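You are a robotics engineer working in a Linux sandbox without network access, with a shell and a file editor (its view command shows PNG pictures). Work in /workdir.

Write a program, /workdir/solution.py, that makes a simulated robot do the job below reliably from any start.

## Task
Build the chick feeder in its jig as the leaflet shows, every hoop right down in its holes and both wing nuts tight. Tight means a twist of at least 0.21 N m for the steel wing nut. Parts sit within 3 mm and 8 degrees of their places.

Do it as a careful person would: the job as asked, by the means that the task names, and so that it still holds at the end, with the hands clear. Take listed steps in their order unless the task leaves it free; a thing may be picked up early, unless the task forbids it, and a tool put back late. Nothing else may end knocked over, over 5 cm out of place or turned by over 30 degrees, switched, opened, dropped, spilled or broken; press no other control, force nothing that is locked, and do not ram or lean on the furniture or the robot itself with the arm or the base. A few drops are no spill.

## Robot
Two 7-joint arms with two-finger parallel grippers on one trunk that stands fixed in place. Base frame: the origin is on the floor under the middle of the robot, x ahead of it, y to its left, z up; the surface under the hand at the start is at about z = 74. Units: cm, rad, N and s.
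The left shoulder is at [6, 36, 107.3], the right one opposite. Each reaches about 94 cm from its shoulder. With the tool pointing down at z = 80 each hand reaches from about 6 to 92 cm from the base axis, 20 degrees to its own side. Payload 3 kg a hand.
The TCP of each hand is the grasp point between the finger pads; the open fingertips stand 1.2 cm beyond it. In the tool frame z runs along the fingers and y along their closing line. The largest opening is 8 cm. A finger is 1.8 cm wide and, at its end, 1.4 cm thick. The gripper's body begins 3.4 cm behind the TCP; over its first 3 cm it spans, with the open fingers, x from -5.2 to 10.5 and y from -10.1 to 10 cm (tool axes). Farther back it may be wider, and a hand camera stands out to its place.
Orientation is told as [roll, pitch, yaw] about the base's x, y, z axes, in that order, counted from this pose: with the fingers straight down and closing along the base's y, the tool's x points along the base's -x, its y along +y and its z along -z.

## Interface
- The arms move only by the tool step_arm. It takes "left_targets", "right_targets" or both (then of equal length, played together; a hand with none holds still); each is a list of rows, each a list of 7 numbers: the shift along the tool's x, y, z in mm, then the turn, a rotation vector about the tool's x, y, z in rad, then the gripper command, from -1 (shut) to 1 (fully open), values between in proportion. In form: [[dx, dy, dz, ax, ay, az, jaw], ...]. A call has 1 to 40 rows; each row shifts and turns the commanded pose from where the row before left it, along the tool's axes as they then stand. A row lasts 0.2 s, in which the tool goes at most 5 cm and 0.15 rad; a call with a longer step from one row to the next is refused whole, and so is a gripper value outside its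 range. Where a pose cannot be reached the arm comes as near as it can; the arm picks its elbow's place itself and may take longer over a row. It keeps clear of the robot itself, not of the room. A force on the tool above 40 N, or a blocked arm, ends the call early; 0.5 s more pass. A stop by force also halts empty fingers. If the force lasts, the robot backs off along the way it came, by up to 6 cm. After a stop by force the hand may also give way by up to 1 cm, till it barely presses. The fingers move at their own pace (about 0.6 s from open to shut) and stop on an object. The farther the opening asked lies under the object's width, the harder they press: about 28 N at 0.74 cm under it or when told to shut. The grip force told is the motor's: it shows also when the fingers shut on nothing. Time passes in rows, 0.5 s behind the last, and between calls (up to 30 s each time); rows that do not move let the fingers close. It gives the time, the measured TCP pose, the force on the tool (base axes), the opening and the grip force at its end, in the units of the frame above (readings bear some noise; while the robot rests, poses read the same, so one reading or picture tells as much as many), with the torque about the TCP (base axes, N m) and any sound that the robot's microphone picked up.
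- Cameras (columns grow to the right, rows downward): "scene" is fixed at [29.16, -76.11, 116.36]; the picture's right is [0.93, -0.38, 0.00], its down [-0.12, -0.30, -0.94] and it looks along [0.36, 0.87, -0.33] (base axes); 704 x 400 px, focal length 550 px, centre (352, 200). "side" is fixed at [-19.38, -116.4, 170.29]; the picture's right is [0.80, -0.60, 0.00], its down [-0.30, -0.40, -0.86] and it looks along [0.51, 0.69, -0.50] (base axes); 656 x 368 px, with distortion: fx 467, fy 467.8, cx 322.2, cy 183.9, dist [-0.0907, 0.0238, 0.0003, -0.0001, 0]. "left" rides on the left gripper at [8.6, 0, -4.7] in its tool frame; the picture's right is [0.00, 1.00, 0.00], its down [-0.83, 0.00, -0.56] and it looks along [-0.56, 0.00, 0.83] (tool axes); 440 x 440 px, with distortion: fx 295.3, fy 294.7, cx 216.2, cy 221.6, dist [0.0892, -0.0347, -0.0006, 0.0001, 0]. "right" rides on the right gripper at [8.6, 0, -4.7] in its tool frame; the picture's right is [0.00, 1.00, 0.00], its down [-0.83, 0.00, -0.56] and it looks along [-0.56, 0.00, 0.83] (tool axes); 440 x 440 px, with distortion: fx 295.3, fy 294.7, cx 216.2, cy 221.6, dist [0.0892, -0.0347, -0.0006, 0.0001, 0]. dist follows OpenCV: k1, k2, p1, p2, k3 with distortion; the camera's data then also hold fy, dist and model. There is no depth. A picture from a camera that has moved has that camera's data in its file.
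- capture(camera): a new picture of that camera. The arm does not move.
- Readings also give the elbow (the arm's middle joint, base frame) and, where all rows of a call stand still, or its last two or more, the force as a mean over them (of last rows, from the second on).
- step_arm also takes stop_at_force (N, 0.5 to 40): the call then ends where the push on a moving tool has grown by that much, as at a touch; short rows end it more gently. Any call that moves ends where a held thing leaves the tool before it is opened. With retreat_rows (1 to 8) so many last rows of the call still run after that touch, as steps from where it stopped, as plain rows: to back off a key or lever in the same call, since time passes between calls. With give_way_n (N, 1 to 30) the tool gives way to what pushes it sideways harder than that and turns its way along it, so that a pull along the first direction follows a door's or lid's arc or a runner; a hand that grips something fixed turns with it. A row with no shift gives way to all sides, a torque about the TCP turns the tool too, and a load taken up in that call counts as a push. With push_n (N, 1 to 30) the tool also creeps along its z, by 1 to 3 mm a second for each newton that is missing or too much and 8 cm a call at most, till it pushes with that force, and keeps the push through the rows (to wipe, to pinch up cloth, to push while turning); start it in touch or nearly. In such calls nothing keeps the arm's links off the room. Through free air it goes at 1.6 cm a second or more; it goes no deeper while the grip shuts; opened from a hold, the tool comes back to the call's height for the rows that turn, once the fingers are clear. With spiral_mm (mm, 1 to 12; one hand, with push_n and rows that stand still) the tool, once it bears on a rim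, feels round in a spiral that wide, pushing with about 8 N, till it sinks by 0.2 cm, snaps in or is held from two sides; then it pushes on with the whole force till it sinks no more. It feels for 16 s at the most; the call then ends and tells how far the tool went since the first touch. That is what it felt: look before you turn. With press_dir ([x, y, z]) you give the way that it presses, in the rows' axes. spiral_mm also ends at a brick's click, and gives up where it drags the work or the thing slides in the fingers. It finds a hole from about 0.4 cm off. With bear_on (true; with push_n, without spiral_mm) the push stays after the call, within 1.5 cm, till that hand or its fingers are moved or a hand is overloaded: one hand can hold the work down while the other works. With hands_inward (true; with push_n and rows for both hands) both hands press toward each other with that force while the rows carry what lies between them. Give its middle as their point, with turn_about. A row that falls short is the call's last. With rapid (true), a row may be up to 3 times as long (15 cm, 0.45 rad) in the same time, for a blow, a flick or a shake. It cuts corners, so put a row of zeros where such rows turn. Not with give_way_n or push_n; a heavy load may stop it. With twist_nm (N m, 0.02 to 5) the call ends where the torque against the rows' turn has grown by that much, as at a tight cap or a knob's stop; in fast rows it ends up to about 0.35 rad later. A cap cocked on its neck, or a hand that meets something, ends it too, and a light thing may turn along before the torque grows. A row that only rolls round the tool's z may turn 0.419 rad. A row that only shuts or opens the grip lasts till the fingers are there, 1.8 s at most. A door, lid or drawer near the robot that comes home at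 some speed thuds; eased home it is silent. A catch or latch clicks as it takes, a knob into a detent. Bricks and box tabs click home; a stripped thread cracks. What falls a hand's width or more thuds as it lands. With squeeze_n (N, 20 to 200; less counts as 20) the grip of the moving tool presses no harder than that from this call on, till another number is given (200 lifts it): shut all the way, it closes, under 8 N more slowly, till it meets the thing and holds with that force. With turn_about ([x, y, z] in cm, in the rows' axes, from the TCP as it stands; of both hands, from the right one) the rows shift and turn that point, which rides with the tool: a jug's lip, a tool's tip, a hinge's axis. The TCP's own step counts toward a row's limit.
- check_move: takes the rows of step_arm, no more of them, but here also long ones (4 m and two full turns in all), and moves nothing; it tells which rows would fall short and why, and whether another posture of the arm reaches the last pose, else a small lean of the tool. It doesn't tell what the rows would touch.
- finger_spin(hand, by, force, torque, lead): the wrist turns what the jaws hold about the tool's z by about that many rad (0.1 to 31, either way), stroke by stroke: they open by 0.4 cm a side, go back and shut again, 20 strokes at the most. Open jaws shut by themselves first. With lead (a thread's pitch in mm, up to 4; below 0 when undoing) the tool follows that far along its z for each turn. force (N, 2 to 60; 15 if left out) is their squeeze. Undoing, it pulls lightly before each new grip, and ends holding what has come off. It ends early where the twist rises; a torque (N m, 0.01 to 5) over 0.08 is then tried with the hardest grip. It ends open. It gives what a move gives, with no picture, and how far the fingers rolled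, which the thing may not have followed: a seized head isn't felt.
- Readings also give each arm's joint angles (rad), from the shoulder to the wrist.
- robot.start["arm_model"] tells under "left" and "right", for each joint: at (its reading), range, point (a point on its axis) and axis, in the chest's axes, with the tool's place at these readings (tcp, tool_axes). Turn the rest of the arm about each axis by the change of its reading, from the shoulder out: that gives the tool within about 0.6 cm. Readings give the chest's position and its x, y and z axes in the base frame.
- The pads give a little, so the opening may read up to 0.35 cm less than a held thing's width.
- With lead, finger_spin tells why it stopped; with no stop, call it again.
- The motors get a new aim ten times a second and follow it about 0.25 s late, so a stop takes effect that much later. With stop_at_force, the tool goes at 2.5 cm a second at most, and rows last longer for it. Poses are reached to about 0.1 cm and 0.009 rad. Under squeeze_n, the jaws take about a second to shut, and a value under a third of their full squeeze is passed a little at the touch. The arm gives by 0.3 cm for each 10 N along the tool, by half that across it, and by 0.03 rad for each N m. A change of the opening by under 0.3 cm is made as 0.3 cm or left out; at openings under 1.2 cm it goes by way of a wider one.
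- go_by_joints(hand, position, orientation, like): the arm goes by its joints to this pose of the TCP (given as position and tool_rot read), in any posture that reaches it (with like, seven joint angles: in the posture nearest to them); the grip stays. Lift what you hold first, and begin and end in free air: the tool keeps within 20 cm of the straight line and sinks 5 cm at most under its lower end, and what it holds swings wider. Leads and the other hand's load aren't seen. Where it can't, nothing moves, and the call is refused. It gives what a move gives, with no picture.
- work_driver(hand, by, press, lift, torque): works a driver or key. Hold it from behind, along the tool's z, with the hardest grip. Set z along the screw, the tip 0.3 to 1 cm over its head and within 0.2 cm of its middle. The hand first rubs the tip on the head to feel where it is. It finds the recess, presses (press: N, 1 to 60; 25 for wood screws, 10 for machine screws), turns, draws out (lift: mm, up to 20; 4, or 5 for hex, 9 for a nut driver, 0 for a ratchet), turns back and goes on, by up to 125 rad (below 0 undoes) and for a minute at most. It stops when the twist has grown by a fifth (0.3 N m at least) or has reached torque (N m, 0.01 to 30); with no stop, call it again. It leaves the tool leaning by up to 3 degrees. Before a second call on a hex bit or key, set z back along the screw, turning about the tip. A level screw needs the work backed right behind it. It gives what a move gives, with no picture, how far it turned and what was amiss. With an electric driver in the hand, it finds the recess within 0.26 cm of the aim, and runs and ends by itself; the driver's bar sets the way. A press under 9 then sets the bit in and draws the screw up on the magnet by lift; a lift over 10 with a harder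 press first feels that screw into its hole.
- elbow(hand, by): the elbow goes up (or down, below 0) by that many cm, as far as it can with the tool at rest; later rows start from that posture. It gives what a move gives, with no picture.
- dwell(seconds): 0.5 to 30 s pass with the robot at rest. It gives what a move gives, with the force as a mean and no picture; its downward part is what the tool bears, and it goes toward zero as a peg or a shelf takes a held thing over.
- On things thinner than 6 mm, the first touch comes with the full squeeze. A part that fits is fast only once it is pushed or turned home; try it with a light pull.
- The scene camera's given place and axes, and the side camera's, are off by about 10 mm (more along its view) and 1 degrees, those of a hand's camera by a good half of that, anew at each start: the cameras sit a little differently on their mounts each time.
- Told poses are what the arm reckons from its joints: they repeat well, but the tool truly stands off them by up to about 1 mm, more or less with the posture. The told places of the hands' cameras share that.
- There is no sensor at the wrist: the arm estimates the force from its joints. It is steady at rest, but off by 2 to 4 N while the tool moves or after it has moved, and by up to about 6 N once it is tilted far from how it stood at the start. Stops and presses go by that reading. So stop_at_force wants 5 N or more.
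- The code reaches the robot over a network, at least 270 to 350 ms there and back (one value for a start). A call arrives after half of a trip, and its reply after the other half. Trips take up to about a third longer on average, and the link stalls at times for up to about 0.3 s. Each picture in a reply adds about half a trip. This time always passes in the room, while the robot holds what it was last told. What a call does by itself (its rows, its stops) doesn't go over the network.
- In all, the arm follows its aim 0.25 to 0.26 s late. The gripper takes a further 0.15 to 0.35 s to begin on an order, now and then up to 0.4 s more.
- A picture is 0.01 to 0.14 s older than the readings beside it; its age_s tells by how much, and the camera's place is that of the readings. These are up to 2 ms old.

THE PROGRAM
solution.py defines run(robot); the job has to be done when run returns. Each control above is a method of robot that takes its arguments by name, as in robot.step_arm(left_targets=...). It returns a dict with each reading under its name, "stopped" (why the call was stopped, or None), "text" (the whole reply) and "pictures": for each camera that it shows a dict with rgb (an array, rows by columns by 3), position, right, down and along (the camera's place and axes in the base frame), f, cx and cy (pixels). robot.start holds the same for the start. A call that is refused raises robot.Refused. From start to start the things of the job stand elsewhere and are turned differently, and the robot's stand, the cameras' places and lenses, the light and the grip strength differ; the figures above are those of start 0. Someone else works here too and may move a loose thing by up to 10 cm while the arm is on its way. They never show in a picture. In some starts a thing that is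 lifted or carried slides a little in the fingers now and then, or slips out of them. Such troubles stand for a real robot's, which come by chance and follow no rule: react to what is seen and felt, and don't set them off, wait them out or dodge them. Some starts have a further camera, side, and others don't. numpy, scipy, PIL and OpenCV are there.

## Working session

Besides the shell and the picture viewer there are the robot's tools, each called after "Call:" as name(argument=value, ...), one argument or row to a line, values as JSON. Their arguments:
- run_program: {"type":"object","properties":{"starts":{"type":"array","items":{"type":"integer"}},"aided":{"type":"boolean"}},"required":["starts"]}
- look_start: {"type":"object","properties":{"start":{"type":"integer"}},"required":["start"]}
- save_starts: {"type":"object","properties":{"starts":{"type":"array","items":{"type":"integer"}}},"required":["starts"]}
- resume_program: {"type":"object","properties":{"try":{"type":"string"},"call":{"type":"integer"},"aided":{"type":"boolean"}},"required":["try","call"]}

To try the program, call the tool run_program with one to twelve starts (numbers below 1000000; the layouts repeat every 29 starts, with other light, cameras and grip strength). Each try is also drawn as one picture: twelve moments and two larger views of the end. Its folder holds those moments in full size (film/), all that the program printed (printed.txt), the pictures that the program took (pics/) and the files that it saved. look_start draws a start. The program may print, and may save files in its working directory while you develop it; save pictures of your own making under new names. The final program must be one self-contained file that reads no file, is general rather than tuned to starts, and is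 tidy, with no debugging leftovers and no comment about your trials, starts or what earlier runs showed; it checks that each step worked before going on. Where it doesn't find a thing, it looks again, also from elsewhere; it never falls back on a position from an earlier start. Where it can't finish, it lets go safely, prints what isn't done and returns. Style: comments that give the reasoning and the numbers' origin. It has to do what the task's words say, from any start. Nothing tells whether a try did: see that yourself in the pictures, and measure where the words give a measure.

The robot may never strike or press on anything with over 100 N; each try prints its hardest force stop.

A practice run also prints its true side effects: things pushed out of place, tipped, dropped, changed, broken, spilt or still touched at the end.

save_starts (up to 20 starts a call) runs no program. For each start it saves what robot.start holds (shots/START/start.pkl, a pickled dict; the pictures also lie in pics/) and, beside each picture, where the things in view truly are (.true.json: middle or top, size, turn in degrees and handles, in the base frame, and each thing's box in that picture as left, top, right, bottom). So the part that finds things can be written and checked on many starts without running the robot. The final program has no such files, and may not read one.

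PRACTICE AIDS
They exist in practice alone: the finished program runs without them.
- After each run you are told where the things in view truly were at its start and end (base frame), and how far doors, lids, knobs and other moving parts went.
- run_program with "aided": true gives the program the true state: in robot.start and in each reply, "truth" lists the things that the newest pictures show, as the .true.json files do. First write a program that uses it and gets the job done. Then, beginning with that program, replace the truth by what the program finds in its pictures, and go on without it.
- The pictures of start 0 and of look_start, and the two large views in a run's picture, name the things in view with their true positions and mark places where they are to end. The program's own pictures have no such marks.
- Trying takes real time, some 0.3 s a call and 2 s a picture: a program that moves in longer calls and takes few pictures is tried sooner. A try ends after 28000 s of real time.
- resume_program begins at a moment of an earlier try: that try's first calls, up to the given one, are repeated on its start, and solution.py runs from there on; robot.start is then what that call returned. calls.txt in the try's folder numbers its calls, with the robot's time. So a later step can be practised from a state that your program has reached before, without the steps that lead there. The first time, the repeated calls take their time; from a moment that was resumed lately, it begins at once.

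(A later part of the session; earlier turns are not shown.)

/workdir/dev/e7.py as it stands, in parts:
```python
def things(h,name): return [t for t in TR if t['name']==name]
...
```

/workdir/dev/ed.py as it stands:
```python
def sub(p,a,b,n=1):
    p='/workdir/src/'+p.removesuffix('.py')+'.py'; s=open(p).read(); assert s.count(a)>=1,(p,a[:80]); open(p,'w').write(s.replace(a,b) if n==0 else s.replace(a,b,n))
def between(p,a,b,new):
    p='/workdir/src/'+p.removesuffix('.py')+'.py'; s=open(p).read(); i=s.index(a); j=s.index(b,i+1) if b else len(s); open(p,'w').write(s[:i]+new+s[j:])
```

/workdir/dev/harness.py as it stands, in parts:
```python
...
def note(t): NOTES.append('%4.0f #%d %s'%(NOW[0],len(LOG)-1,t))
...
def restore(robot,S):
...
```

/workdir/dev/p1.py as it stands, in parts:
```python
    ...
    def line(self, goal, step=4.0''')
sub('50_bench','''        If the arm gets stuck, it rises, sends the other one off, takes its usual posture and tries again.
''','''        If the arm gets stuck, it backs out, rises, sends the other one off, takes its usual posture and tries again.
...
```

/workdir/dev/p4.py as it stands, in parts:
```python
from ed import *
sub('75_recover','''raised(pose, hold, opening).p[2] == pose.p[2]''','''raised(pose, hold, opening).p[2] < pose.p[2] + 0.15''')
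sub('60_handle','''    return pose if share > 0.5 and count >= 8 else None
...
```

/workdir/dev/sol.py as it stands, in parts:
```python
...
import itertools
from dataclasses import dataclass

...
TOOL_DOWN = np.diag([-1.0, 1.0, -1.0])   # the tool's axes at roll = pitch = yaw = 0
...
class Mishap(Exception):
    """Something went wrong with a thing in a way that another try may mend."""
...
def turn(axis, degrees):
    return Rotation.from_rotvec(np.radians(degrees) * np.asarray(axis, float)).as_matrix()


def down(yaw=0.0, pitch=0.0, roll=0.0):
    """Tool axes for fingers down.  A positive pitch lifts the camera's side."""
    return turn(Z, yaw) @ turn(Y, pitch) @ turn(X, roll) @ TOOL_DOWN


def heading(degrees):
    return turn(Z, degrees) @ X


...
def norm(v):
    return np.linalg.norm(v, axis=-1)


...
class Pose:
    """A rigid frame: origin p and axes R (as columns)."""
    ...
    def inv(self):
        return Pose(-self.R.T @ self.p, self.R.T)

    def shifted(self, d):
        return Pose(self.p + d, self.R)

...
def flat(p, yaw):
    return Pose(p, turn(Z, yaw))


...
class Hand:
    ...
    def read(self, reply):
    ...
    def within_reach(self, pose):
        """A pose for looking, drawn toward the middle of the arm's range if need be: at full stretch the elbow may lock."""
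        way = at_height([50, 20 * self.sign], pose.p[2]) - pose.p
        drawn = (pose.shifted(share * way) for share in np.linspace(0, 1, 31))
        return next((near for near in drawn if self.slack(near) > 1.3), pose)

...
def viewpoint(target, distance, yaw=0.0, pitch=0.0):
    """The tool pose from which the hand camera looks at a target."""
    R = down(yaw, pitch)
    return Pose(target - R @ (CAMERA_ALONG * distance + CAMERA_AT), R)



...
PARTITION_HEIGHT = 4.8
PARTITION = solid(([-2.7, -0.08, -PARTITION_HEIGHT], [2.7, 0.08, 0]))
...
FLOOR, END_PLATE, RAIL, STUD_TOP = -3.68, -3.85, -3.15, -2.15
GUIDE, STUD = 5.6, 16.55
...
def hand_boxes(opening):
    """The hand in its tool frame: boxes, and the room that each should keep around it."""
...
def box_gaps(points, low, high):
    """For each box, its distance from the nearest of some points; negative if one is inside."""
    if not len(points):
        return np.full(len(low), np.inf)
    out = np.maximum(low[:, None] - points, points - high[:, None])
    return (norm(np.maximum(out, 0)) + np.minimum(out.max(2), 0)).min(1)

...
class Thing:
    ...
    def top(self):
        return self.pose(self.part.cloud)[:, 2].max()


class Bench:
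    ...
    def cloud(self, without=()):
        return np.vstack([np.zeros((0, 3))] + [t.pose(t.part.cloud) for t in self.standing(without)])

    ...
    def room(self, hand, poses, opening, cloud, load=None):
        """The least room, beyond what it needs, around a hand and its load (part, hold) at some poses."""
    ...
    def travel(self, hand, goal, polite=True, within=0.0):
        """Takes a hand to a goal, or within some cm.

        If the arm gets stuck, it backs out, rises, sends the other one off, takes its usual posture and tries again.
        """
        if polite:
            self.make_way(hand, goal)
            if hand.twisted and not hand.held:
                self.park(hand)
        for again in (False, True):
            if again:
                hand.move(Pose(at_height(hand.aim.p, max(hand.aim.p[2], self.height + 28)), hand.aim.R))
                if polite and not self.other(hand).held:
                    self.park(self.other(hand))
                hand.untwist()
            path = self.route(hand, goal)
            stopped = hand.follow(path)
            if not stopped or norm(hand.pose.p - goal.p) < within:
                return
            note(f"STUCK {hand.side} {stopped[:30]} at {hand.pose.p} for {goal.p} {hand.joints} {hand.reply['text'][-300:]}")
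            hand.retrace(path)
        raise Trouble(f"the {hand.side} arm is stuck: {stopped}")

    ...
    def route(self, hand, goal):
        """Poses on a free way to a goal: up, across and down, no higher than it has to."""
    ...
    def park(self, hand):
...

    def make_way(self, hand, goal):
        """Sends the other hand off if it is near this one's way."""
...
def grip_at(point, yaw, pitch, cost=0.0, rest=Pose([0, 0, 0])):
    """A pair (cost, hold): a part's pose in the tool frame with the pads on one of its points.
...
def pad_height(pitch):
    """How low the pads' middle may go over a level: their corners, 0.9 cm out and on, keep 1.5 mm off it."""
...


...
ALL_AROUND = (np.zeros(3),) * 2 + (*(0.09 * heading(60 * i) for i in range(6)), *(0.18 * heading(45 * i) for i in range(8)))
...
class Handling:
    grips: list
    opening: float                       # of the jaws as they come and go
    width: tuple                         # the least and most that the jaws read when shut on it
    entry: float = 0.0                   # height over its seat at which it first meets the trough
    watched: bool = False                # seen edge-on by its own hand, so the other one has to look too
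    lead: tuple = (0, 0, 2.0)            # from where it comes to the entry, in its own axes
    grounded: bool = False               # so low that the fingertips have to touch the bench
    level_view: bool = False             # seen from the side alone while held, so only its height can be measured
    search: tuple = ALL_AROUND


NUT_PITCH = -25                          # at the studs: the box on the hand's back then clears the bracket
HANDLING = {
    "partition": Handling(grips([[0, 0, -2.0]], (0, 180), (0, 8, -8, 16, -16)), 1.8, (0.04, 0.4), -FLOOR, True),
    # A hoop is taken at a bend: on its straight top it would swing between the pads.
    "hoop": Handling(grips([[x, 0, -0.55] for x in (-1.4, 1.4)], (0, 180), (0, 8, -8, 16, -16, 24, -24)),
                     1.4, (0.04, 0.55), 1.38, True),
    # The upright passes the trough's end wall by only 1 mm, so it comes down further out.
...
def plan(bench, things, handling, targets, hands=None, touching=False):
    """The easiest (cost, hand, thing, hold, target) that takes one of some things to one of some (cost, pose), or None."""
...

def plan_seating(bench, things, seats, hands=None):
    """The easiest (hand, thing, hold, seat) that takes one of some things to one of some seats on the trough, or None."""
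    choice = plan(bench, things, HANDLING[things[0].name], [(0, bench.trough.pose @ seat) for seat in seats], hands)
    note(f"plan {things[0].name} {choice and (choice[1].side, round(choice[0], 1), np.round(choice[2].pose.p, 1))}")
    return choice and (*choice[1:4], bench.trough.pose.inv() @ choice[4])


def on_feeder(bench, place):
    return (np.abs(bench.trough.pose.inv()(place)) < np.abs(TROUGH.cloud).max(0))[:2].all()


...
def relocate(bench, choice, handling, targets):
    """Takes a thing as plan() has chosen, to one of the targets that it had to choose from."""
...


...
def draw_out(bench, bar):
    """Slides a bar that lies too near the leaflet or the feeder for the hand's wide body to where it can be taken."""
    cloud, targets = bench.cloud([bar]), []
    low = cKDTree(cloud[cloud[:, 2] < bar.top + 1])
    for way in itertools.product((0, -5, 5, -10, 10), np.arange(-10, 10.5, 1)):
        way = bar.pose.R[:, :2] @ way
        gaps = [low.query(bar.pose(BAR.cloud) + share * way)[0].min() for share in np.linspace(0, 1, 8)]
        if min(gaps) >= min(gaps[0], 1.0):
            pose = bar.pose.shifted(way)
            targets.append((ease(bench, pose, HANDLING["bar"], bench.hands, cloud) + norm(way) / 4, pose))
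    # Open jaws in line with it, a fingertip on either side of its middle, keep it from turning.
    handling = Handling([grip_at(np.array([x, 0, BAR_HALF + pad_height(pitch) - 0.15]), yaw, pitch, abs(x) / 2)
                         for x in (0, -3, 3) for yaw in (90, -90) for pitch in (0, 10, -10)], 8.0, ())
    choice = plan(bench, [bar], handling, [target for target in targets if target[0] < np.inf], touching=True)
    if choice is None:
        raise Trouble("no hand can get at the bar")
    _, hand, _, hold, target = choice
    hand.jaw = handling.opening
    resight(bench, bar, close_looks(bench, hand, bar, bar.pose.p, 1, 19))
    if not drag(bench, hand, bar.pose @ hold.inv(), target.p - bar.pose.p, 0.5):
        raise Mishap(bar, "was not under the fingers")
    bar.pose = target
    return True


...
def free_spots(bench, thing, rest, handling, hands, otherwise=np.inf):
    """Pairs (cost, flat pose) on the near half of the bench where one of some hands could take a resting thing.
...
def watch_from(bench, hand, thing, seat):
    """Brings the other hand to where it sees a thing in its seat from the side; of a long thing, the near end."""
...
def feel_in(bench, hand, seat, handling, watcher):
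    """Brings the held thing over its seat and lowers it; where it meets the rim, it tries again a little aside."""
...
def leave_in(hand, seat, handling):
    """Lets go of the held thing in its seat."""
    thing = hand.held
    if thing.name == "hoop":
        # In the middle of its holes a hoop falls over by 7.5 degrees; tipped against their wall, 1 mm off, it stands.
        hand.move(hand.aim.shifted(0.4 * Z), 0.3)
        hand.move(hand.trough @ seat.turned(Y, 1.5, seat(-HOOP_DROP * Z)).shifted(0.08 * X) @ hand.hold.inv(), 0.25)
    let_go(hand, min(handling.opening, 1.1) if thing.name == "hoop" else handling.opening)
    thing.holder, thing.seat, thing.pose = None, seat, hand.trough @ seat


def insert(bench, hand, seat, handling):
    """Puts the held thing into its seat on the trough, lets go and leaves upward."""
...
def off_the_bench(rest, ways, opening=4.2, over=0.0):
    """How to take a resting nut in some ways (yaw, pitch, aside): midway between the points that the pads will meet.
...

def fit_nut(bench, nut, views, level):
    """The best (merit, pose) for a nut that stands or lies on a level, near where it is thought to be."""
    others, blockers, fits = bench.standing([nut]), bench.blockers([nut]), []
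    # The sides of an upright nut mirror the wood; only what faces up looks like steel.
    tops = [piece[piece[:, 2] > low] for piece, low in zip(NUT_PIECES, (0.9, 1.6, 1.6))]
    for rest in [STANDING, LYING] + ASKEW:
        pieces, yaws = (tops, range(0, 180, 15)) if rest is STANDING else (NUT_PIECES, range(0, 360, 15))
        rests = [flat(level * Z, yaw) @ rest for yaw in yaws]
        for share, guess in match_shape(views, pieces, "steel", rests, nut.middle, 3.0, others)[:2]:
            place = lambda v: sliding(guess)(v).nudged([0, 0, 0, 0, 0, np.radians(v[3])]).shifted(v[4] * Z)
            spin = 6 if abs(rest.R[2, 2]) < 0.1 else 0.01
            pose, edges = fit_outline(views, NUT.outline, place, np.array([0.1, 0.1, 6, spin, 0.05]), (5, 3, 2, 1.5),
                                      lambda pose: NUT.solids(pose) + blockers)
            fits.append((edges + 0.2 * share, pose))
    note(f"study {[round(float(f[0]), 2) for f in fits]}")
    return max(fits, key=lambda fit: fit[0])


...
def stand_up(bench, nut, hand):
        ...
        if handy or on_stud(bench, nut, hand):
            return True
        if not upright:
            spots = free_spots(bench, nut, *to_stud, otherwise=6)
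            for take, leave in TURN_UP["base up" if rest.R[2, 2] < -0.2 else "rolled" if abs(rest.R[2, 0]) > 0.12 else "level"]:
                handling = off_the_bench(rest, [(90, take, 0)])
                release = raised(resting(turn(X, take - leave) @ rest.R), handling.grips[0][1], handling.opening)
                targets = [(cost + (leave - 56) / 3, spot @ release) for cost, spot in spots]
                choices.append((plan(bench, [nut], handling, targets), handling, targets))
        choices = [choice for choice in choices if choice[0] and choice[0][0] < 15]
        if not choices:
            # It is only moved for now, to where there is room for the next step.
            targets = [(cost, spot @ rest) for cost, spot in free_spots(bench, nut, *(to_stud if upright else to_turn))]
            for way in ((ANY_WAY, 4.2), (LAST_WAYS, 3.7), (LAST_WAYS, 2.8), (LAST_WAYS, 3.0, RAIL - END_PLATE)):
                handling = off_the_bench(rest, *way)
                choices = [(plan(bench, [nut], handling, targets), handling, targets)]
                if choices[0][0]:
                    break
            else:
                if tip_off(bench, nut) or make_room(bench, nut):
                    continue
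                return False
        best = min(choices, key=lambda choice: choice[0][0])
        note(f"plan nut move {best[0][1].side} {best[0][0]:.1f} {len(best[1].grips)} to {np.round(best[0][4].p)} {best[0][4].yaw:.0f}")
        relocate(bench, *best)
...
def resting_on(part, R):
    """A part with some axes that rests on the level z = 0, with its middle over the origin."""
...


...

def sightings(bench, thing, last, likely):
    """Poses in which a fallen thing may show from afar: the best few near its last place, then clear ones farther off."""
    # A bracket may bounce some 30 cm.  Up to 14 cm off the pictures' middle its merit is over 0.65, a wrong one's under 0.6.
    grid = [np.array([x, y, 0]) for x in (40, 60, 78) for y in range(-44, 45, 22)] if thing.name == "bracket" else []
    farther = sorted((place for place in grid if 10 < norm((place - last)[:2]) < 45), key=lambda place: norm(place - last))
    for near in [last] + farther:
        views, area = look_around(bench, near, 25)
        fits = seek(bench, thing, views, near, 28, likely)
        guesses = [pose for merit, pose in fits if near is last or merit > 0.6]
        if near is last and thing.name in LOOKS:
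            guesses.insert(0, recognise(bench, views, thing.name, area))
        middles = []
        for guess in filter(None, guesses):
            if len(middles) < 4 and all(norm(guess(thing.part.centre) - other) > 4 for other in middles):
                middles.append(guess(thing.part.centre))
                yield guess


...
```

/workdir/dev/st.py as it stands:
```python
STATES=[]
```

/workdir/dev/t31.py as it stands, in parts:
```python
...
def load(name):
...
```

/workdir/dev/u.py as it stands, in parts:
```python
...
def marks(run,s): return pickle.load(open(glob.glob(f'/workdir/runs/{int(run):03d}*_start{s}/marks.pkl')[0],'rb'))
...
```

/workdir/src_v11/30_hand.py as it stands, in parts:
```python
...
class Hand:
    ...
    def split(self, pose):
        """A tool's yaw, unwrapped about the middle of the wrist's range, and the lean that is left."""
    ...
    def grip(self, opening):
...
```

```bash
cd /workdir; grep -n "" runs/065_start0/notes.txt | sed -n '/plan partition/,$p' | cut -c1-210 | head -48; echo; grep -E "DROP|level|MISHAP|plan nut|grip |ground|limit" runs/065_start4/notes.txt | sed -n '/DROP/,$p' | cut -c1-170 | head -24
```

```text
45: 378 #59 plan partition ('left', np.float64(0.6), array([53.1, 24.1, 79.6]))
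46: 385 #61 refit partition 0.97 76 moved [-0.25 -0.04 -0.03] 0.4
47: 391 #62 refit partition 0.89 22 moved [ 0.05 -0.   -0.02] 0.3
48: 393 #62 grip 0.17
49: 397 #62 STOP stopped in row 7 (left hand): the held thing left the tool; the commanded pose is now the measured one [56.69 17.06 87.98] F[-2.7 -1.7 -0.7]
50: 397 #62 P the partition slipped out of the jaws: looking again
51: 397 #62 MISHAP the partition slipped out of the jaws
52: 406 #66 seek [(np.float64(0.98), 47, 16, 74), (np.float64(0.98), 47, 16, 74), (np.float64(0.98), 47, 16, 74), (np.float64(0.98), 47, 16, 74)]
53: 424 #69 seek [(np.float64(0.98), 47, 16, 74), (np.float64(0.98), 47, 16, 74), (np.float64(0.98), 47, 16, 74), (np.float64(0.98), 47, 16, 74)]
54: 424 #69 fallen partition 0.98 (array([47.3, 15.5, 74.1]), array([ 0., -1.,  0.])) [([47.2, 15.5, 74.1], -167.0, 90)]
55: 424 #69 plan partition ('left', np.float64(0.6), array([52.4, 20.2, 79.6]))
56: 434 #71 refit partition 0.97 79 moved [-0.26 -0.05 -0.03] 0.4
57: 441 #72 refit partition 0.97 79 moved [ 0.01  0.   -0.01] 0.2
58: 443 #72 grip 0.17
59: 451 #74 trough right [ 0.05 -0.04 -0.01] -0.21
60: 451 #74 trough left [-0.05 -0.   -0.01] -0.04
61: 451 #74 hold partition 0.78 [-0.08 -0.    0.06] [-0.1  0.6 -0. ]
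62: 456 #76 trough right [ 0.02  0.01 -0.01] -0.02
63: 456 #76 trough left [-0.04 -0.04 -0.01] -0.05
64: 456 #76 hold partition 0.70 [0.06 0.   0.05] [ 0.2 -0.4  0.1]
65: 464 #76 probe [0. 0. 0.] False 0.43 F [-2.8 -2.3 -0.6]
66: 470 #76 STOP stopped in row 24 (left hand): the force on the tool changed by as much as was asked; the commanded pose now l [63.97  3.6  78.79] F[-2.7 -1.3  0.7]
67: 470 #76 home True 0.08 F [-2.7 -1.3  0.7]
68: 476 #78 trough right [ 0.    0.01 -0.01] -0.00
69: 476 #78 trough left [ 0.01  0.   -0.02] 0.06
70: 476 #78 inspect partition 0.84 [ 0.09 -0.    0.05] [-0.2 -2.4 -0.5] [([64.1, 3.6, 78.1], -90.0, 0)]
71: 476 #78 plan partition None
72: 476 #78 P the partition is out of the hands' reach: looking again
73: 476 #78 MISHAP the partition is out of the hands' reach
74: 491 #82 seek [(np.float64(0.97), 47, 16, 74), (np.float64(0.97), 47, 16, 74), (np.float64(0.97), 47, 16, 74), (np.float64(0.97), 47, 16, 74)]
75: 508 #85 seek [(np.float64(0.97), 47, 16, 74), (np.float64(0.97), 47, 16, 74), (np.float64(0.97), 47, 16, 74), (np.float64(0.97), 47, 16, 74)]
76: 508 #85 fallen partition 0.97 (array([47.3, 15.5, 74.1]), array([ 0.  , -1.  ,  0.01])) [([47.2, 15.5, 74.1], -167.0, 90)]
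77: 508 #85 plan partition None
78: 508 #85 P the partition is out of the hands' reach: looking again
79: 508 #85 MISHAP the partition is out of the hands' reach
80: 525 #89 seek [(np.float64(0.97), 47, 16, 74), (np.float64(0.97), 47, 16, 74), (np.float64(0.97), 47, 16, 74), (np.float64(0.97), 47, 16, 74)]
81: 542 #92 seek [(np.float64(0.97), 47, 16, 74), (np.float64(0.97), 47, 16, 74), (np.float64(0.97), 47, 16, 74), (np.float64(0.97), 47, 16, 74)]
82: 542 #92 fallen partition 0.97 (array([47.3, 15.5, 74.1]), array([ 0.  , -1.  ,  0.01])) [([47.2, 15.5, 74.1], -167.0, 90)]
83: 542 #92 plan partition None
84: 542 #92 P the partition is out of the hands' reach: looking again
85: 542 #92 MISHAP the partition is out of the hands' reach
86: 558 #96 seek [(np.float64(0.97), 47, 16, 74), (np.float64(0.97), 47, 16, 74), (np.float64(0.97), 47, 16, 74), (np.float64(0.97), 47, 16, 74)]
87: 576 #99 seek [(np.float64(0.98), 47, 16, 74), (np.float64(0.98), 47, 16, 74), (np.float64(0.98), 47, 16, 74), (np.float64(0.98), 47, 16, 74)]
88: 576 #99 fallen partition 0.98 (array([47.3, 15.5, 74.1]), array([ 0., -1.,  0.])) [([47.2, 15.5, 74.1], -167.0, 90)]
89: 576 #99 plan partition None
90: 576 #99 P the partition is out of the hands' reach: looking again
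91: 576 #99 MISHAP the partition is out of the hands' reach
92: 592 #103 seek [(np.float64(0.97), 47, 16, 74), (np.float64(0.97), 47, 16, 74), (np.float64(0.97), 47, 16, 74), (np.float64(0.97), 47, 16, 74)]

 551 #84 DROP nut [-17.2   2.5  -2.6]
 577 #87   right [ 56.4 -14.2  76.5] [ 0.15 -0.07  0.99] level 1.43 [([56.4, -14.2, 76.6], 10)]
 577 #87 plan nut move right 16.1 460 to [ 58. -28.  74.] -45
 623 #90 grip 1.26
 636 #91 DROP nut [-16.1   4.6  -3. ]
 653 #94   right [ 54.3 -13.1  76.1] [-0.09  1.   -0.02] level 1.48 [([54.3, -13.1, 76.2], 90)]
 653 #94 plan nut move right 10.0 960 to [ 41. -15.  75.] -135
 694 #97 ground 0.13 [ 1.3 -2.   3.3]
 696 #97 STOP stopped in row 1 (right hand): the force on the tool passed its limit at 40 N (the readings are from after the [ 53.95 -12.75  77.15] F[-2.5 -2.1  4. ]
 696 #97 grip 3.22
 708 #98 DROP nut [-16.1  -2.   -2.9]
 725 #101   right [ 60.9 -13.1  76.3] [-0.21  0.96  0.17] level 1.47 [([60.9, -13.1, 76.3], 79)]
 725 #101 plan nut move right 12.0 960 to [ 59. -29.  75.] -135
 772 #104 ground 0.19 [-1.7 -1.6  4. ]
 774 #104 grip 1.01
 784 #105 DROP nut [-22.4  -0.3  -4.6]
 796 #107   right [ 59.3 -19.4  74.5] [ 0.    0.89 -0.45] level -0.08 [([59.2, -19.4, 74.6], 117)]
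 796 #107 plan nut move right 7.5 1 to [ 58. -28.  75.] -135
 813 #110 ground -0.02 [ 0.3 -2.   2.8]
 815 #110 grip 2.97
 843 #112   right [ 58.7 -28.7  74.9] [0. 0. 1.] level -0.08 [([58.7, -28.7, 75.0], 0)]
 843 #112 plan nut ('right', np.float64(4.7), array([ 58.7, -28.7,  73.9]))
 856 #115 grip 2.97
 869 #116 DROP nut [-14.9   2.8  -2. ]
```

```bash
cd /workdir && echo "runs with partition slips:"; grep -l "partition slipped" runs/*/printed.txt runs/*/notes.txt 2>/dev/null | cut -d/ -f2 | sort -u | tr '\n' ' '; echo; for k in nut bracket bar hoop partition; do echo -n "$k: "; grep -l "$k slipped" runs/0[3-6]*/printed.txt runs/0[3-6]*/notes.txt 2>/dev/null | cut -d/ -f2 | sort -u | wc -l; done; ls -d runs/0[3-6]* | wc -l
python3 - <<'E'
import pickle,numpy as np
L=pickle.load(open('/workdir/runs/065_start4/log.pkl','rb'))
for i in (103,104,105,106):
    print(i,L[i]['t'],[(t['name'],t['centre'],t['yaw'],t['tilt']) for t in L[i]['truth'] if 'feeder trough' in t['name']])
E
tail -22 runs/065_start3/notes.txt | cut -c1-190; tail -5 runs/065_start3/trace.txt | cut -c1-170;  tail -24 runs/065_start2/notes.txt | cut -c1-190
```

```text
runs with partition slips:
025_start7 038_start140 065_start0 
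nut: 36
bracket: 8
bar: 5
hoop: 0
partition: 2
208
103 764.0 [('feeder trough', [59.0, 3.0, 77.3], -90.0, 0)]
104 769.3 [('feeder trough', [59.0, 3.0, 77.3], -90.0, 0)]
105 784.5 [('feeder trough', [57.5, 3.2, 77.9], -95.0, 6)]
106 790.9 [('feeder trough', [57.5, 3.2, 77.9], -95.0, 6)]
    find_again(B,m.thing); q=B.trough.pose.inv()(B.things[-1].middle); OUT.append('%.1f,%.1f'%(abs(q[0]),q[1]))
    ~~~~~~~~~~^^^^^^^^^^^
  File "solution.py", line 2431, in find_again
    found = find_nut(bench, thing.middle)
  File "solution.py", line 2301, in find_nut
    for part, pose in nut_places(bench, near):
                      ~~~~~~~~~~^^^^^^^^^^^^^
  File "solution.py", line 2286, in nut_places
    yield from spots(*look_around(bench, near, 18), 2)
                      ~~~~~~~~~~~^^^^^^^^^^^^^^^^^
  File "solution.py", line 1220, in look_around
    return overview(bench, bench.left if y > 0 else bench.right, spots, 36), area
           ~~~~~~~~^^^^^^^^^^^^^^^^^^^^^^^^^^^^^^^^^^^^^^^^^^^^^^^^^^^^^^^^
  File "solution.py", line 1135, in overview
    bench.travel(hand, hand.within_reach(viewpoint(np.array([x, y, bench.height]), distance, 0, pitch)))
    ~~~~~~~~~~~~^^^^^^^^^^^^^^^^^^^^^^^^^^^^^^^^^^^^^^^^^^^^^^^^^^^^^^^^^^^^^^^^^^^^^^^^^^^^^^^^^^^^^^^^
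  File "solution.py", line 929, in travel
    path = self.route(hand, goal)
  File "solution.py", line 968, in route
    raise Trouble(f"there is no free way for the {hand.side} hand")
<run_path>.Trouble: there is no free way for the right hand

 881.4 r [ 61.5  -22.55  77.21] [ -0.2  38.  -54.4] o2.77 F[-1.3 -0.2  0.4] M[ 0.11 -0.08  0.16] settle<take<pick<dev_relocate
 882.8 r [ 61.48 -22.49  77.25] [ -0.2  38.  -54.4] o2.77 F[ 0.1 -2.6 -1. ] M[ 0.3  -0.01  0.23] settle<take<pick<dev_relocate
 884.7 r [ 61.49 -22.5   77.3 ] [ -0.1  38.  -54.4] o0.23 F[ 0.8 -2.5  0.6] M[0.28 0.04 0.21] grip<take<pick<dev_relocate
 886.2 r [ 61.49 -22.48  77.19] [ -0.1  38.1 -54.4] o2.84 F[ 1.2 -3.3 -0.3] M[0.37 0.09 0.21] grip<take<pick<dev_relocate
 887.1 r [ 61.41 -22.49  80.81] [  0.1  37.9 -54.8] o2.84 F[ 0.4 -1.5 -1. ] M[0.3  0.05 0.13] move<take<pick<dev_relocate
1533 #185 refit nut 0.90 106 moved [ 0.03 -0.01 -0.04] 0.4
1537 #185 STOP stopped in row 11 (right hand): the force on the tool changed by as much as was asked; the commanded pose now  [ 39.88 -20.75  75.24] F[3.1 1.  0.3]
1537 #185 ground -0.12 [3.1 1.  0.3]
1538 #185 grip 2.85
1540 #185 set down None of 40
1540 #185 Traceback (most recent call last):
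  File "solution.py", line 2717, in main
    try: screw_on(B,h,seats); OUT.append('ok'); break
         ~~~~~~~~^^^^^^^^^^^
  File "solution.py", line 2255, in screw_on
    upright = stand_up(bench, nut, hand)
  File "solution.py", line 2114, in stand_up
    relocate(bench, *best)
    ~~~~~~~~^^^^^^^^^^^^^^
  File "solution.py", line 2684, in dev_relocate
    if t.name!='nut' or not on_feeder(B,t.middle): return _relocate(B,choice,handling,targets)
                                                          ~~~~~~~~~^^^^^^^^^^^^^^^^^^^^^^^^^^^
  File "solution.py", line 1668, in relocate
    set_down(bench, hand, hold, targets, handling.opening)
    ~~~~~~~~^^^^^^^^^^^^^^^^^^^^^^^^^^^^^^^^^^^^^^^^^^^^^^
  File "solution.py", line 1657, in set_down
    raise Trouble(f"the {hand.side} hand finds no place for the {hand.held.name}")
<run_path>.Trouble: the right hand finds no place for the nut
```

```bash
cd /workdir && grep -n "^def overview" -A16 src/55_search.py; grep -n "jaw = 8" src/*.py; cat > dev/t41.py <<'E'
import sys,pickle,time,numpy as np
exec(open('/workdir/dev/sol.py').read()+open('/workdir/dev/harness.py').read())
class R:
    start={s+k:v for s in('left','right') for k,v in (('_tool_rot',[0,0,0]),('_position',[50,0,100]),('_joint angles',[0]*7),('_ft_force',[0]*3),('_moment',[0]*3),('_opening',8))}
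    start['time_s']=0
M=pickle.load(open('/workdir/runs/065_start3/marks.pkl','rb')); B=restore(R,M[-1]); h=B.right
B.things=[t for t in B.things if not(t.name=='nut' and on_feeder(B,t.middle))]
h.aim=Pose([61.41,-22.49,80.81],Rotation.from_euler('xyz',[0.1,37.9,-54.8],degrees=True).as_matrix()@TOOL_DOWN); h.opening=2.84
goal=h.within_reach(viewpoint(np.array([60,-30,74.]),36,0,10))
for jaw in (2.8,8):
    h.jaw=jaw; print(jaw,[round(B.room(h,[h.aim.shifted(z*Z)],jaw,B.cloud()),2) for z in range(0,14,2)])
    try: print(len(B.route(h,goal)))
    except Trouble as e: print(e)
L=pickle.load(open('/workdir/runs/065_start2/log.pkl','rb'))
for l in L[-8:]: print(l['side'],l['t'],l['p'],l['q'])
E
python3 dev/t41.py; grep -E "plan nut|level|set down" runs/065_start2/notes.txt | tail -6 | cut -c1-150; tail -4 runs/065_start2/trace.txt | cut -c1-150
```

```text
138:def overview(bench, hand, spots, distance=38):
139-    """Pictures of the bench around some spots (x, y, pitch), from high above all that stands on it."""
140-    views = []
141-    for x, y, pitch in spots:
142-        hand.jaw = 8.0
143-        bench.travel(hand, hand.within_reach(viewpoint(np.array([x, y, bench.height]), distance, 0, pitch)))
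144-        views.append(hand.look())
145-    return views
146-
147-
148-def nearest_hand(bench, place):
149-    return max(bench.hands, key=lambda hand: min(hand.slack(Pose(place + 8 * Z, down())), 8) - norm(hand.aim.p - place) / 8)
150-
151-
152-def close_looks(bench, hand, thing, target, count=2, nearest=15.0):
153-    """Pictures of a spot on a thing, from as near as there is room and from sides well apart."""
154-    cloud, blockers, options = bench.cloud(), bench.blockers([thing]), []
src/55_search.py:142:        hand.jaw = 8.0
src/55_search.py:167:            hand.jaw = 8.0
src/60_handle.py:394:        other.jaw = 8.0
2.8 [np.float64(-0.33), np.float64(-0.1), np.float64(0.55), np.float64(0.51), np.float64(1.71), 3.0, 3.0]
17
8 [np.float64(-2.27), np.float64(-2.27), np.float64(-2.27), np.float64(-2.87), np.float64(-1.73), 3.0, 3.0]
there is no free way for the right hand
right 1478.6 [ 40.48 -27.64  81.81] [-0.178  0.431  0.531  2.323  2.663 -0.478 -2.41 ]
right 1480.5 [ 40.44 -21.62  78.84] [ 0.044  0.536  0.475  2.25   2.588 -0.461 -2.197]
right 1488.9 [ 40.33 -21.61  75.57] [ 0.12   0.606  0.408  2.239  2.512 -0.401 -2.112]
right 1511.0 [ 40.9  -21.52  81.43] [ 0.11   0.51   0.349  2.164  2.861 -0.569 -2.644]
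right 1514.8 [ 39.97 -20.74  81.65] [ 0.042  0.494  0.579  2.276  2.456 -0.567 -3.636]
right 1522.6 [ 35.92 -25.32  81.66] [-0.103  0.363  0.567  2.45   2.653 -0.419 -1.532]
right 1524.6 [ 39.92 -20.73  78.69] [ 0.058  0.543  0.492  2.253  2.564 -0.466 -1.389]
right 1532.9 [ 39.88 -20.75  75.58] [ 0.129  0.609  0.428  2.244  2.489 -0.407 -1.316]
1467 #177   right [ 40.4 -21.6  74.7] [0.32 0.95 0.  ] level 0.05 [([40.4, -21.6, 74.7], 90)]
1467 #177 plan nut move right 1.2 960 to [ 41. -22.  75.] -135
1496 #180 set down 0 of 40
1515 #182   right [ 40.3 -21.1  74.7] [0.31 0.95 0.  ] level 0.05 [([40.3, -21.1, 74.7], 90)]
1515 #182 plan nut move right 2.8 1 to [ 40. -20.  75.] 16
1540 #185 set down None of 40
1532.9 r [ 39.88 -20.75  75.58] [  0.1  -0.2 -41.6] o4.14 F[3.3 1.3 0.2] M[-0.2   0.36  0.18] settle<take<pick<relocate
1536.7 r [ 39.88 -20.75  75.24] [  0.1  -0.2 -41.6] o4.14 F[3.1 1.  0.3] M[-0.16  0.47  0.29] press<take<pick<relocate
1537.9 r [ 39.88 -20.75  75.24] [  0.1  -0.2 -41.6] o2.85 F[ 3.   0.8 -0.1] M[-0.14  0.47  0.26] grip<take<pick<relocate
1539.8 r [ 39.91 -20.83  77.22] [  0.1  -0.2 -41.7] o2.85 F[ 3.1 -0.5 -1.3] M[-0.06  0.32  0.07] move<pick<relocate<dev_relocate
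```

```bash
cd /workdir && python3 - <<'E'
import pickle,glob,numpy as np
for f in sorted(glob.glob('/workdir/runs/062*/log.pkl')+glob.glob('/workdir/runs/05[0-9]*/log.pkl'))[-10:]+sorted(glob.glob('/workdir/runs/06[45]*/log.pkl')):
    L=pickle.load(open(f,'rb')); q=np.array([l['q'] for l in L]); big=[(l['tag'][:7],round(l['t'])) for l in L if abs(l['q'][4])>2.0]
    print(f.split('/')[-2],len(L),'j5>1.5:',(np.abs(q[:,4])>1.5).sum(),'>2:',len(big),big[:4])
E
python3 - <<'E'
import sys; sys.path.insert(0,'/workdir/dev')
from ed import *
sub('10_base','from dataclasses import dataclass','from dataclasses import dataclass, replace')
# jaws open only once out of a narrow place
sub('50_bench','''        if polite:
            self.make_way(hand, goal)
            if hand.twisted and not hand.held:
                self.park(hand)
''','''        jaw = hand.jaw
        if jaw > hand.opening + 0.5 and self.room(hand, [hand.aim], jaw, self.cloud()) < 0:
            hand.jaw = hand.opening      # the jaws open only once they are out of this narrow place
        if polite:
            self.make_way(hand, goal)
            if hand.twisted and not hand.held:
                self.park(hand)
''')
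sub('50_bench','''            if not stopped or norm(hand.pose.p - goal.p) < within:
                return
''','''            if not stopped or norm(hand.pose.p - goal.p) < within:
                if hand.jaw != jaw:
                    hand.grip(jaw)
                return
''')
# studs
sub('70_nuts','def fit_nut','''def plan_beside_studs(bench, nut, handling, targets):
    """(choice, handling, targets) with no stud in the jaws' way: by one they would lift the trough out of its jig."""
    studs = nut.pose.inv()(bench.trough.pose([[x, 0, STUD_TOP - down_by] for x in (STUD, -STUD) for down_by in (0, 0.6, 1.2)]))
    low, high, _ = hand_boxes(handling.opening)
    swept = (high[:1] * [-1, -1, 0] + low[:1] * Z), high[:1]
    handling = replace(handling, grips=[grip for grip in handling.grips if box_gaps(grip[1](studs), *swept)[0] > 0.4])
    return plan(bench, [nut], handling, targets), handling, targets


def fit_nut''')
sub('70_nuts','choices.append((plan(bench, [nut], handling, targets), handling, targets))','choices.append(plan_beside_studs(bench, nut, handling, targets))')
sub('70_nuts','''                handling = off_the_bench(rest, *way)
                choices = [(plan(bench, [nut], handling, targets), handling, targets)]
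''','''                choices = [plan_beside_studs(bench, nut, off_the_bench(rest, *way), targets)]
''')
# a partition that lies flat
sub('60_handle','''    search: tuple = ALL_AROUND
''','''    search: tuple = ALL_AROUND
    short: float = 0.0                   # how far over its seat it is let go
''')
between('60_handle','def plan_seating','def on_feeder','''def plan_seating(bench, things, seats, hands=None, handling=None):
    """The easiest (hand, thing, hold, seat) that takes one of some things to one of some seats on the trough, or None."""
    handling = handling or HANDLING[things[0].name]
    trough = bench.trough.pose.shifted(handling.short * Z)
    choice = plan(bench, things, handling, [(0, trough @ seat) for seat in seats], hands)
    note(f"plan {things[0].name} {choice and (choice[1].side, round(choice[0], 1), np.round(choice[2].pose.p, 1))}")
    return choice and (*choice[1:4], trough.inv() @ choice[4])


''')
sub('60_handle','''    thing = hand.held
    for _ in range(3):
        bench.travel(hand, hand.trough @ seat.shifted((handling.entry + 0.4) * Z + seat.R @ handling.lead) @ hand.hold.inv())
        watcher = watch_from(bench, hand, thing, seat) if handling.watched else None
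        if feel_in(bench, hand, seat, handling, watcher):
''','''    thing, goal = hand.held, seat.shifted(handling.short * Z)
    for _ in range(3):
        bench.travel(hand, hand.trough @ goal.shifted((handling.entry + 0.4) * Z + seat.R @ handling.lead) @ hand.hold.inv())
        watcher = watch_from(bench, hand, thing, seat) if handling.watched else None
        if feel_in(bench, hand, goal, handling, watcher):
''')
sub('75_recover','def sightings','''# A partition that lies flat is pinched by its side edges, with the pads' lowest corners 5 mm from its top.  From -25 to 65
# degrees the hand's pitch then brings it upright; 1.4 cm over its seat, well into the guides, the fingers just clear the rim.
BY_EDGES = Handling([grip_at(-0.5 * Z - down(90, 65) @ [0.9, 0, 0.9], 90, 65)], 6.6, (5.0, 5.6), -FLOOR - 1.4, True,
                    grounded=True, short=1.4)
FLAT = resting_on(PARTITION, turn(X, 90))
BY_ANY_EDGES = Handling([grip_at(aside * heading(yaw) + (pad_height(pitch) - 0.07) * Z, yaw, pitch, abs(aside), FLAT)
                         for yaw, pitch, aside in itertools.product(range(0, 360, 90), (0, 15, -15), (0, 1.3, -1.3))],
                        6.4, (4.4, 5.6), grounded=True)


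def plan_pinch(bench, partition, seats):
    """As plan_seating(), for a partition that lies flat.  If need be, that is first moved to where there is room."""
    if partition.pose.R[2, 1] < 0:       # its two faces are alike, and so are its top and bottom
        partition.pose = partition.pose @ flat([0, 0, 0], 180)
    for again in (False, True):
        if again:
            targets = [(cost, spot @ FLAT) for cost, spot in free_spots(bench, partition, FLAT, BY_EDGES, bench.hands)
                       if plan_seating(bench, [Thing("partition", PARTITION, spot @ FLAT)], seats, handling=BY_EDGES)]
            choice = plan(bench, [partition], BY_ANY_EDGES, targets)
            if choice:
                relocate(bench, choice, BY_ANY_EDGES, targets)
        for _ in range(2):
            partition.pose = partition.pose @ Pose([0, 0, -PARTITION_HEIGHT], turn(Y, 180))
            choice = plan_seating(bench, [partition], seats, handling=BY_EDGES)
            if choice:
                return choice
    return None


def sightings''')
sub('90_run','''    if choice is None:
        raise Mishap(things[0], "is out of the hands' reach")
''','''    if choice is None and kind == "partition":
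        handling, choice = BY_EDGES, plan_pinch(bench, things[0], seats)
    if choice is None:
        raise Mishap(things[0], "is out of the hands' reach")
''')
E
grep -n "def untwist" -B12 -A4 src/30_hand.py | head -30
```

```text
052_start221 241 j5>1.5: 5 >2: 0 []
052_start222 260 j5>1.5: 3 >2: 0 []
053_start216 20 j5>1.5: 3 >2: 3 [('take', 903), ('take', 905), ('take', 910)]
054_start216 37 j5>1.5: 3 >2: 3 [('take', 901), ('take', 903), ('take', 909)]
055_start215 47 j5>1.5: 0 >2: 0 []
056_start218 7 j5>1.5: 0 >2: 0 []
057_start219 70 j5>1.5: 0 >2: 0 []
058_start220 44 j5>1.5: 0 >2: 0 []
059_start220 9 j5>1.5: 0 >2: 0 []
062_start240 235 j5>1.5: 0 >2: 0 []
064_start0 195 j5>1.5: 3 >2: 0 []
064_start1 341 j5>1.5: 4 >2: 0 []
064_start2 225 j5>1.5: 0 >2: 0 []
064_start3 102 j5>1.5: 0 >2: 0 []
064_start4 250 j5>1.5: 4 >2: 0 []
064_start6 224 j5>1.5: 2 >2: 0 []
065_start0 135 j5>1.5: 0 >2: 0 []
065_start2 186 j5>1.5: 12 >2: 10 [('close_l', 1463), ('close_l', 1467), ('take', 1479), ('take', 1480)]
065_start3 144 j5>1.5: 0 >2: 0 []
065_start4 134 j5>1.5: 1 >2: 0 []
065_start6 236 j5>1.5: 0 >2: 0 []
065_start8 244 j5>1.5: 3 >2: 1 [('take', 563)]
126-        return next((near for near in drawn if self.slack(near) > 1.3), pose)
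127-
128-    @property
129-    def twisted(self):
130-        """With the wrist near the shoulder's axis, the first and third joints wind up against each other."""
131-        return abs(self.joints[2]) > 1.0
132-
133-    @property
134-    def wound_up(self):
135-        """So near those joints' stops, at 2.86 rad, that the arm no longer follows its rows."""
136-        return np.abs(self.joints[[0, 2]]).max() > 2.7
137-
138:    def untwist(self):
139-        """Back to the posture with the elbow straight up, if it is not near that; for free air only."""
140-        if abs(self.joints[2]) < 0.4:
141-            return
142-        like = [float(np.radians(bearing(self.pose.p - SHOULDER[self.side]))), -0.3, 0.0, 2.5, 0.0, 1.0, 0.0]
```

```bash
cd /workdir && ls && ls src dev && wc -l src/* solution.py dev/final_v2.py && cat dev/build.sh
```

```text
__pycache__
dev
pics
runs
shots
solution.py
src
src_v1
src_v10
src_v11
src_v2
src_v3
src_v4
src_v5
src_v6
src_v7
src_v8
src_v9
start0
dev:
a.png
b.png
build.sh
cal5.py
cam.py
cover.py
cover2.py
e1.py
e10.py
e11.py
e12.py
e13.py
e14.py
e15.py
e16.py
e17.py
e18.py
e19.py
e2.py
e20.py
e21.py
e22.py
e23.py
e24.py
e25.py
e26.py
e27.py
e28.py
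e29.py
e3.py
e30.py
e31.py
e32.py
e4.py
e5.py
e6.py
e7.py
e8.py
e9.py
ed.py
final_v1.py
final_v2.py
harness.py
lean.py
lib0.py
lint.py
m0.png
m1.png
m10.pkl
meas.py
mont.py
n.sh
nd.py
o.png
o0.txt
o1.txt
oh.py
p1.py
p2.py
p3.py
p4.py
p5.py
par.sh
plannuts.py
q.py
r.sh
shape.py
show.py
showlog.py
slips.py
sol.py
sol_a.py
sol_old.py
st.py
state.py
sv.py
t.py
t1.py
t10.py
t11.py
t12.py
t13.py
t14.py
t15.py
t16.py
t17.py
t18.py
t19.py
t2.py
t20.py
t21.py
t22.py
t23.py
t3.py
t30.py
t31.py
t32.py
t33.py
t34.py
t35.py
t36.py
t37.py
t38.py
t39.py
t4.py
t40.py
t41.py
t5.py
t6.py
t7.py
t8.py
t9.py
tl.py
truth.py
u.py
x5.npy

src:
10_base.py
20_view.py
25_edges.py
30_hand.py
35_parts.py
40_trough.py
50_bench.py
55_search.py
57_lost.py
60_handle.py
70_nuts.py
75_recover.py
90_run.py
   120 src/10_base.py
   131 src/20_view.py
   144 src/25_edges.py
   180 src/30_hand.py
   146 src/35_parts.py
   129 src/40_trough.py
   147 src/50_bench.py
   228 src/55_search.py
   169 src/57_lost.py
   576 src/60_handle.py
   322 src/70_nuts.py
   227 src/75_recover.py
   135 src/90_run.py
  2726 solution.py
  2536 dev/final_v2.py
  7916 total
#!/bin/bash
cd /workdir
if [ -n "$1" ]; then cat src/*.py dev/harness.py dev/st.py dev/$1.py > solution.py
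else cat src/*.py | grep -v '^ *\(note\|mark\)(' | python3 -c "
import re,sys
sys.stdout.write(re.sub(r'\n+(# -----)',r'\n\n\n\1',sys.stdin.read()))" > solution.py; fi
cat src/*.py > dev/sol.py; python3 -m py_compile solution.py
```

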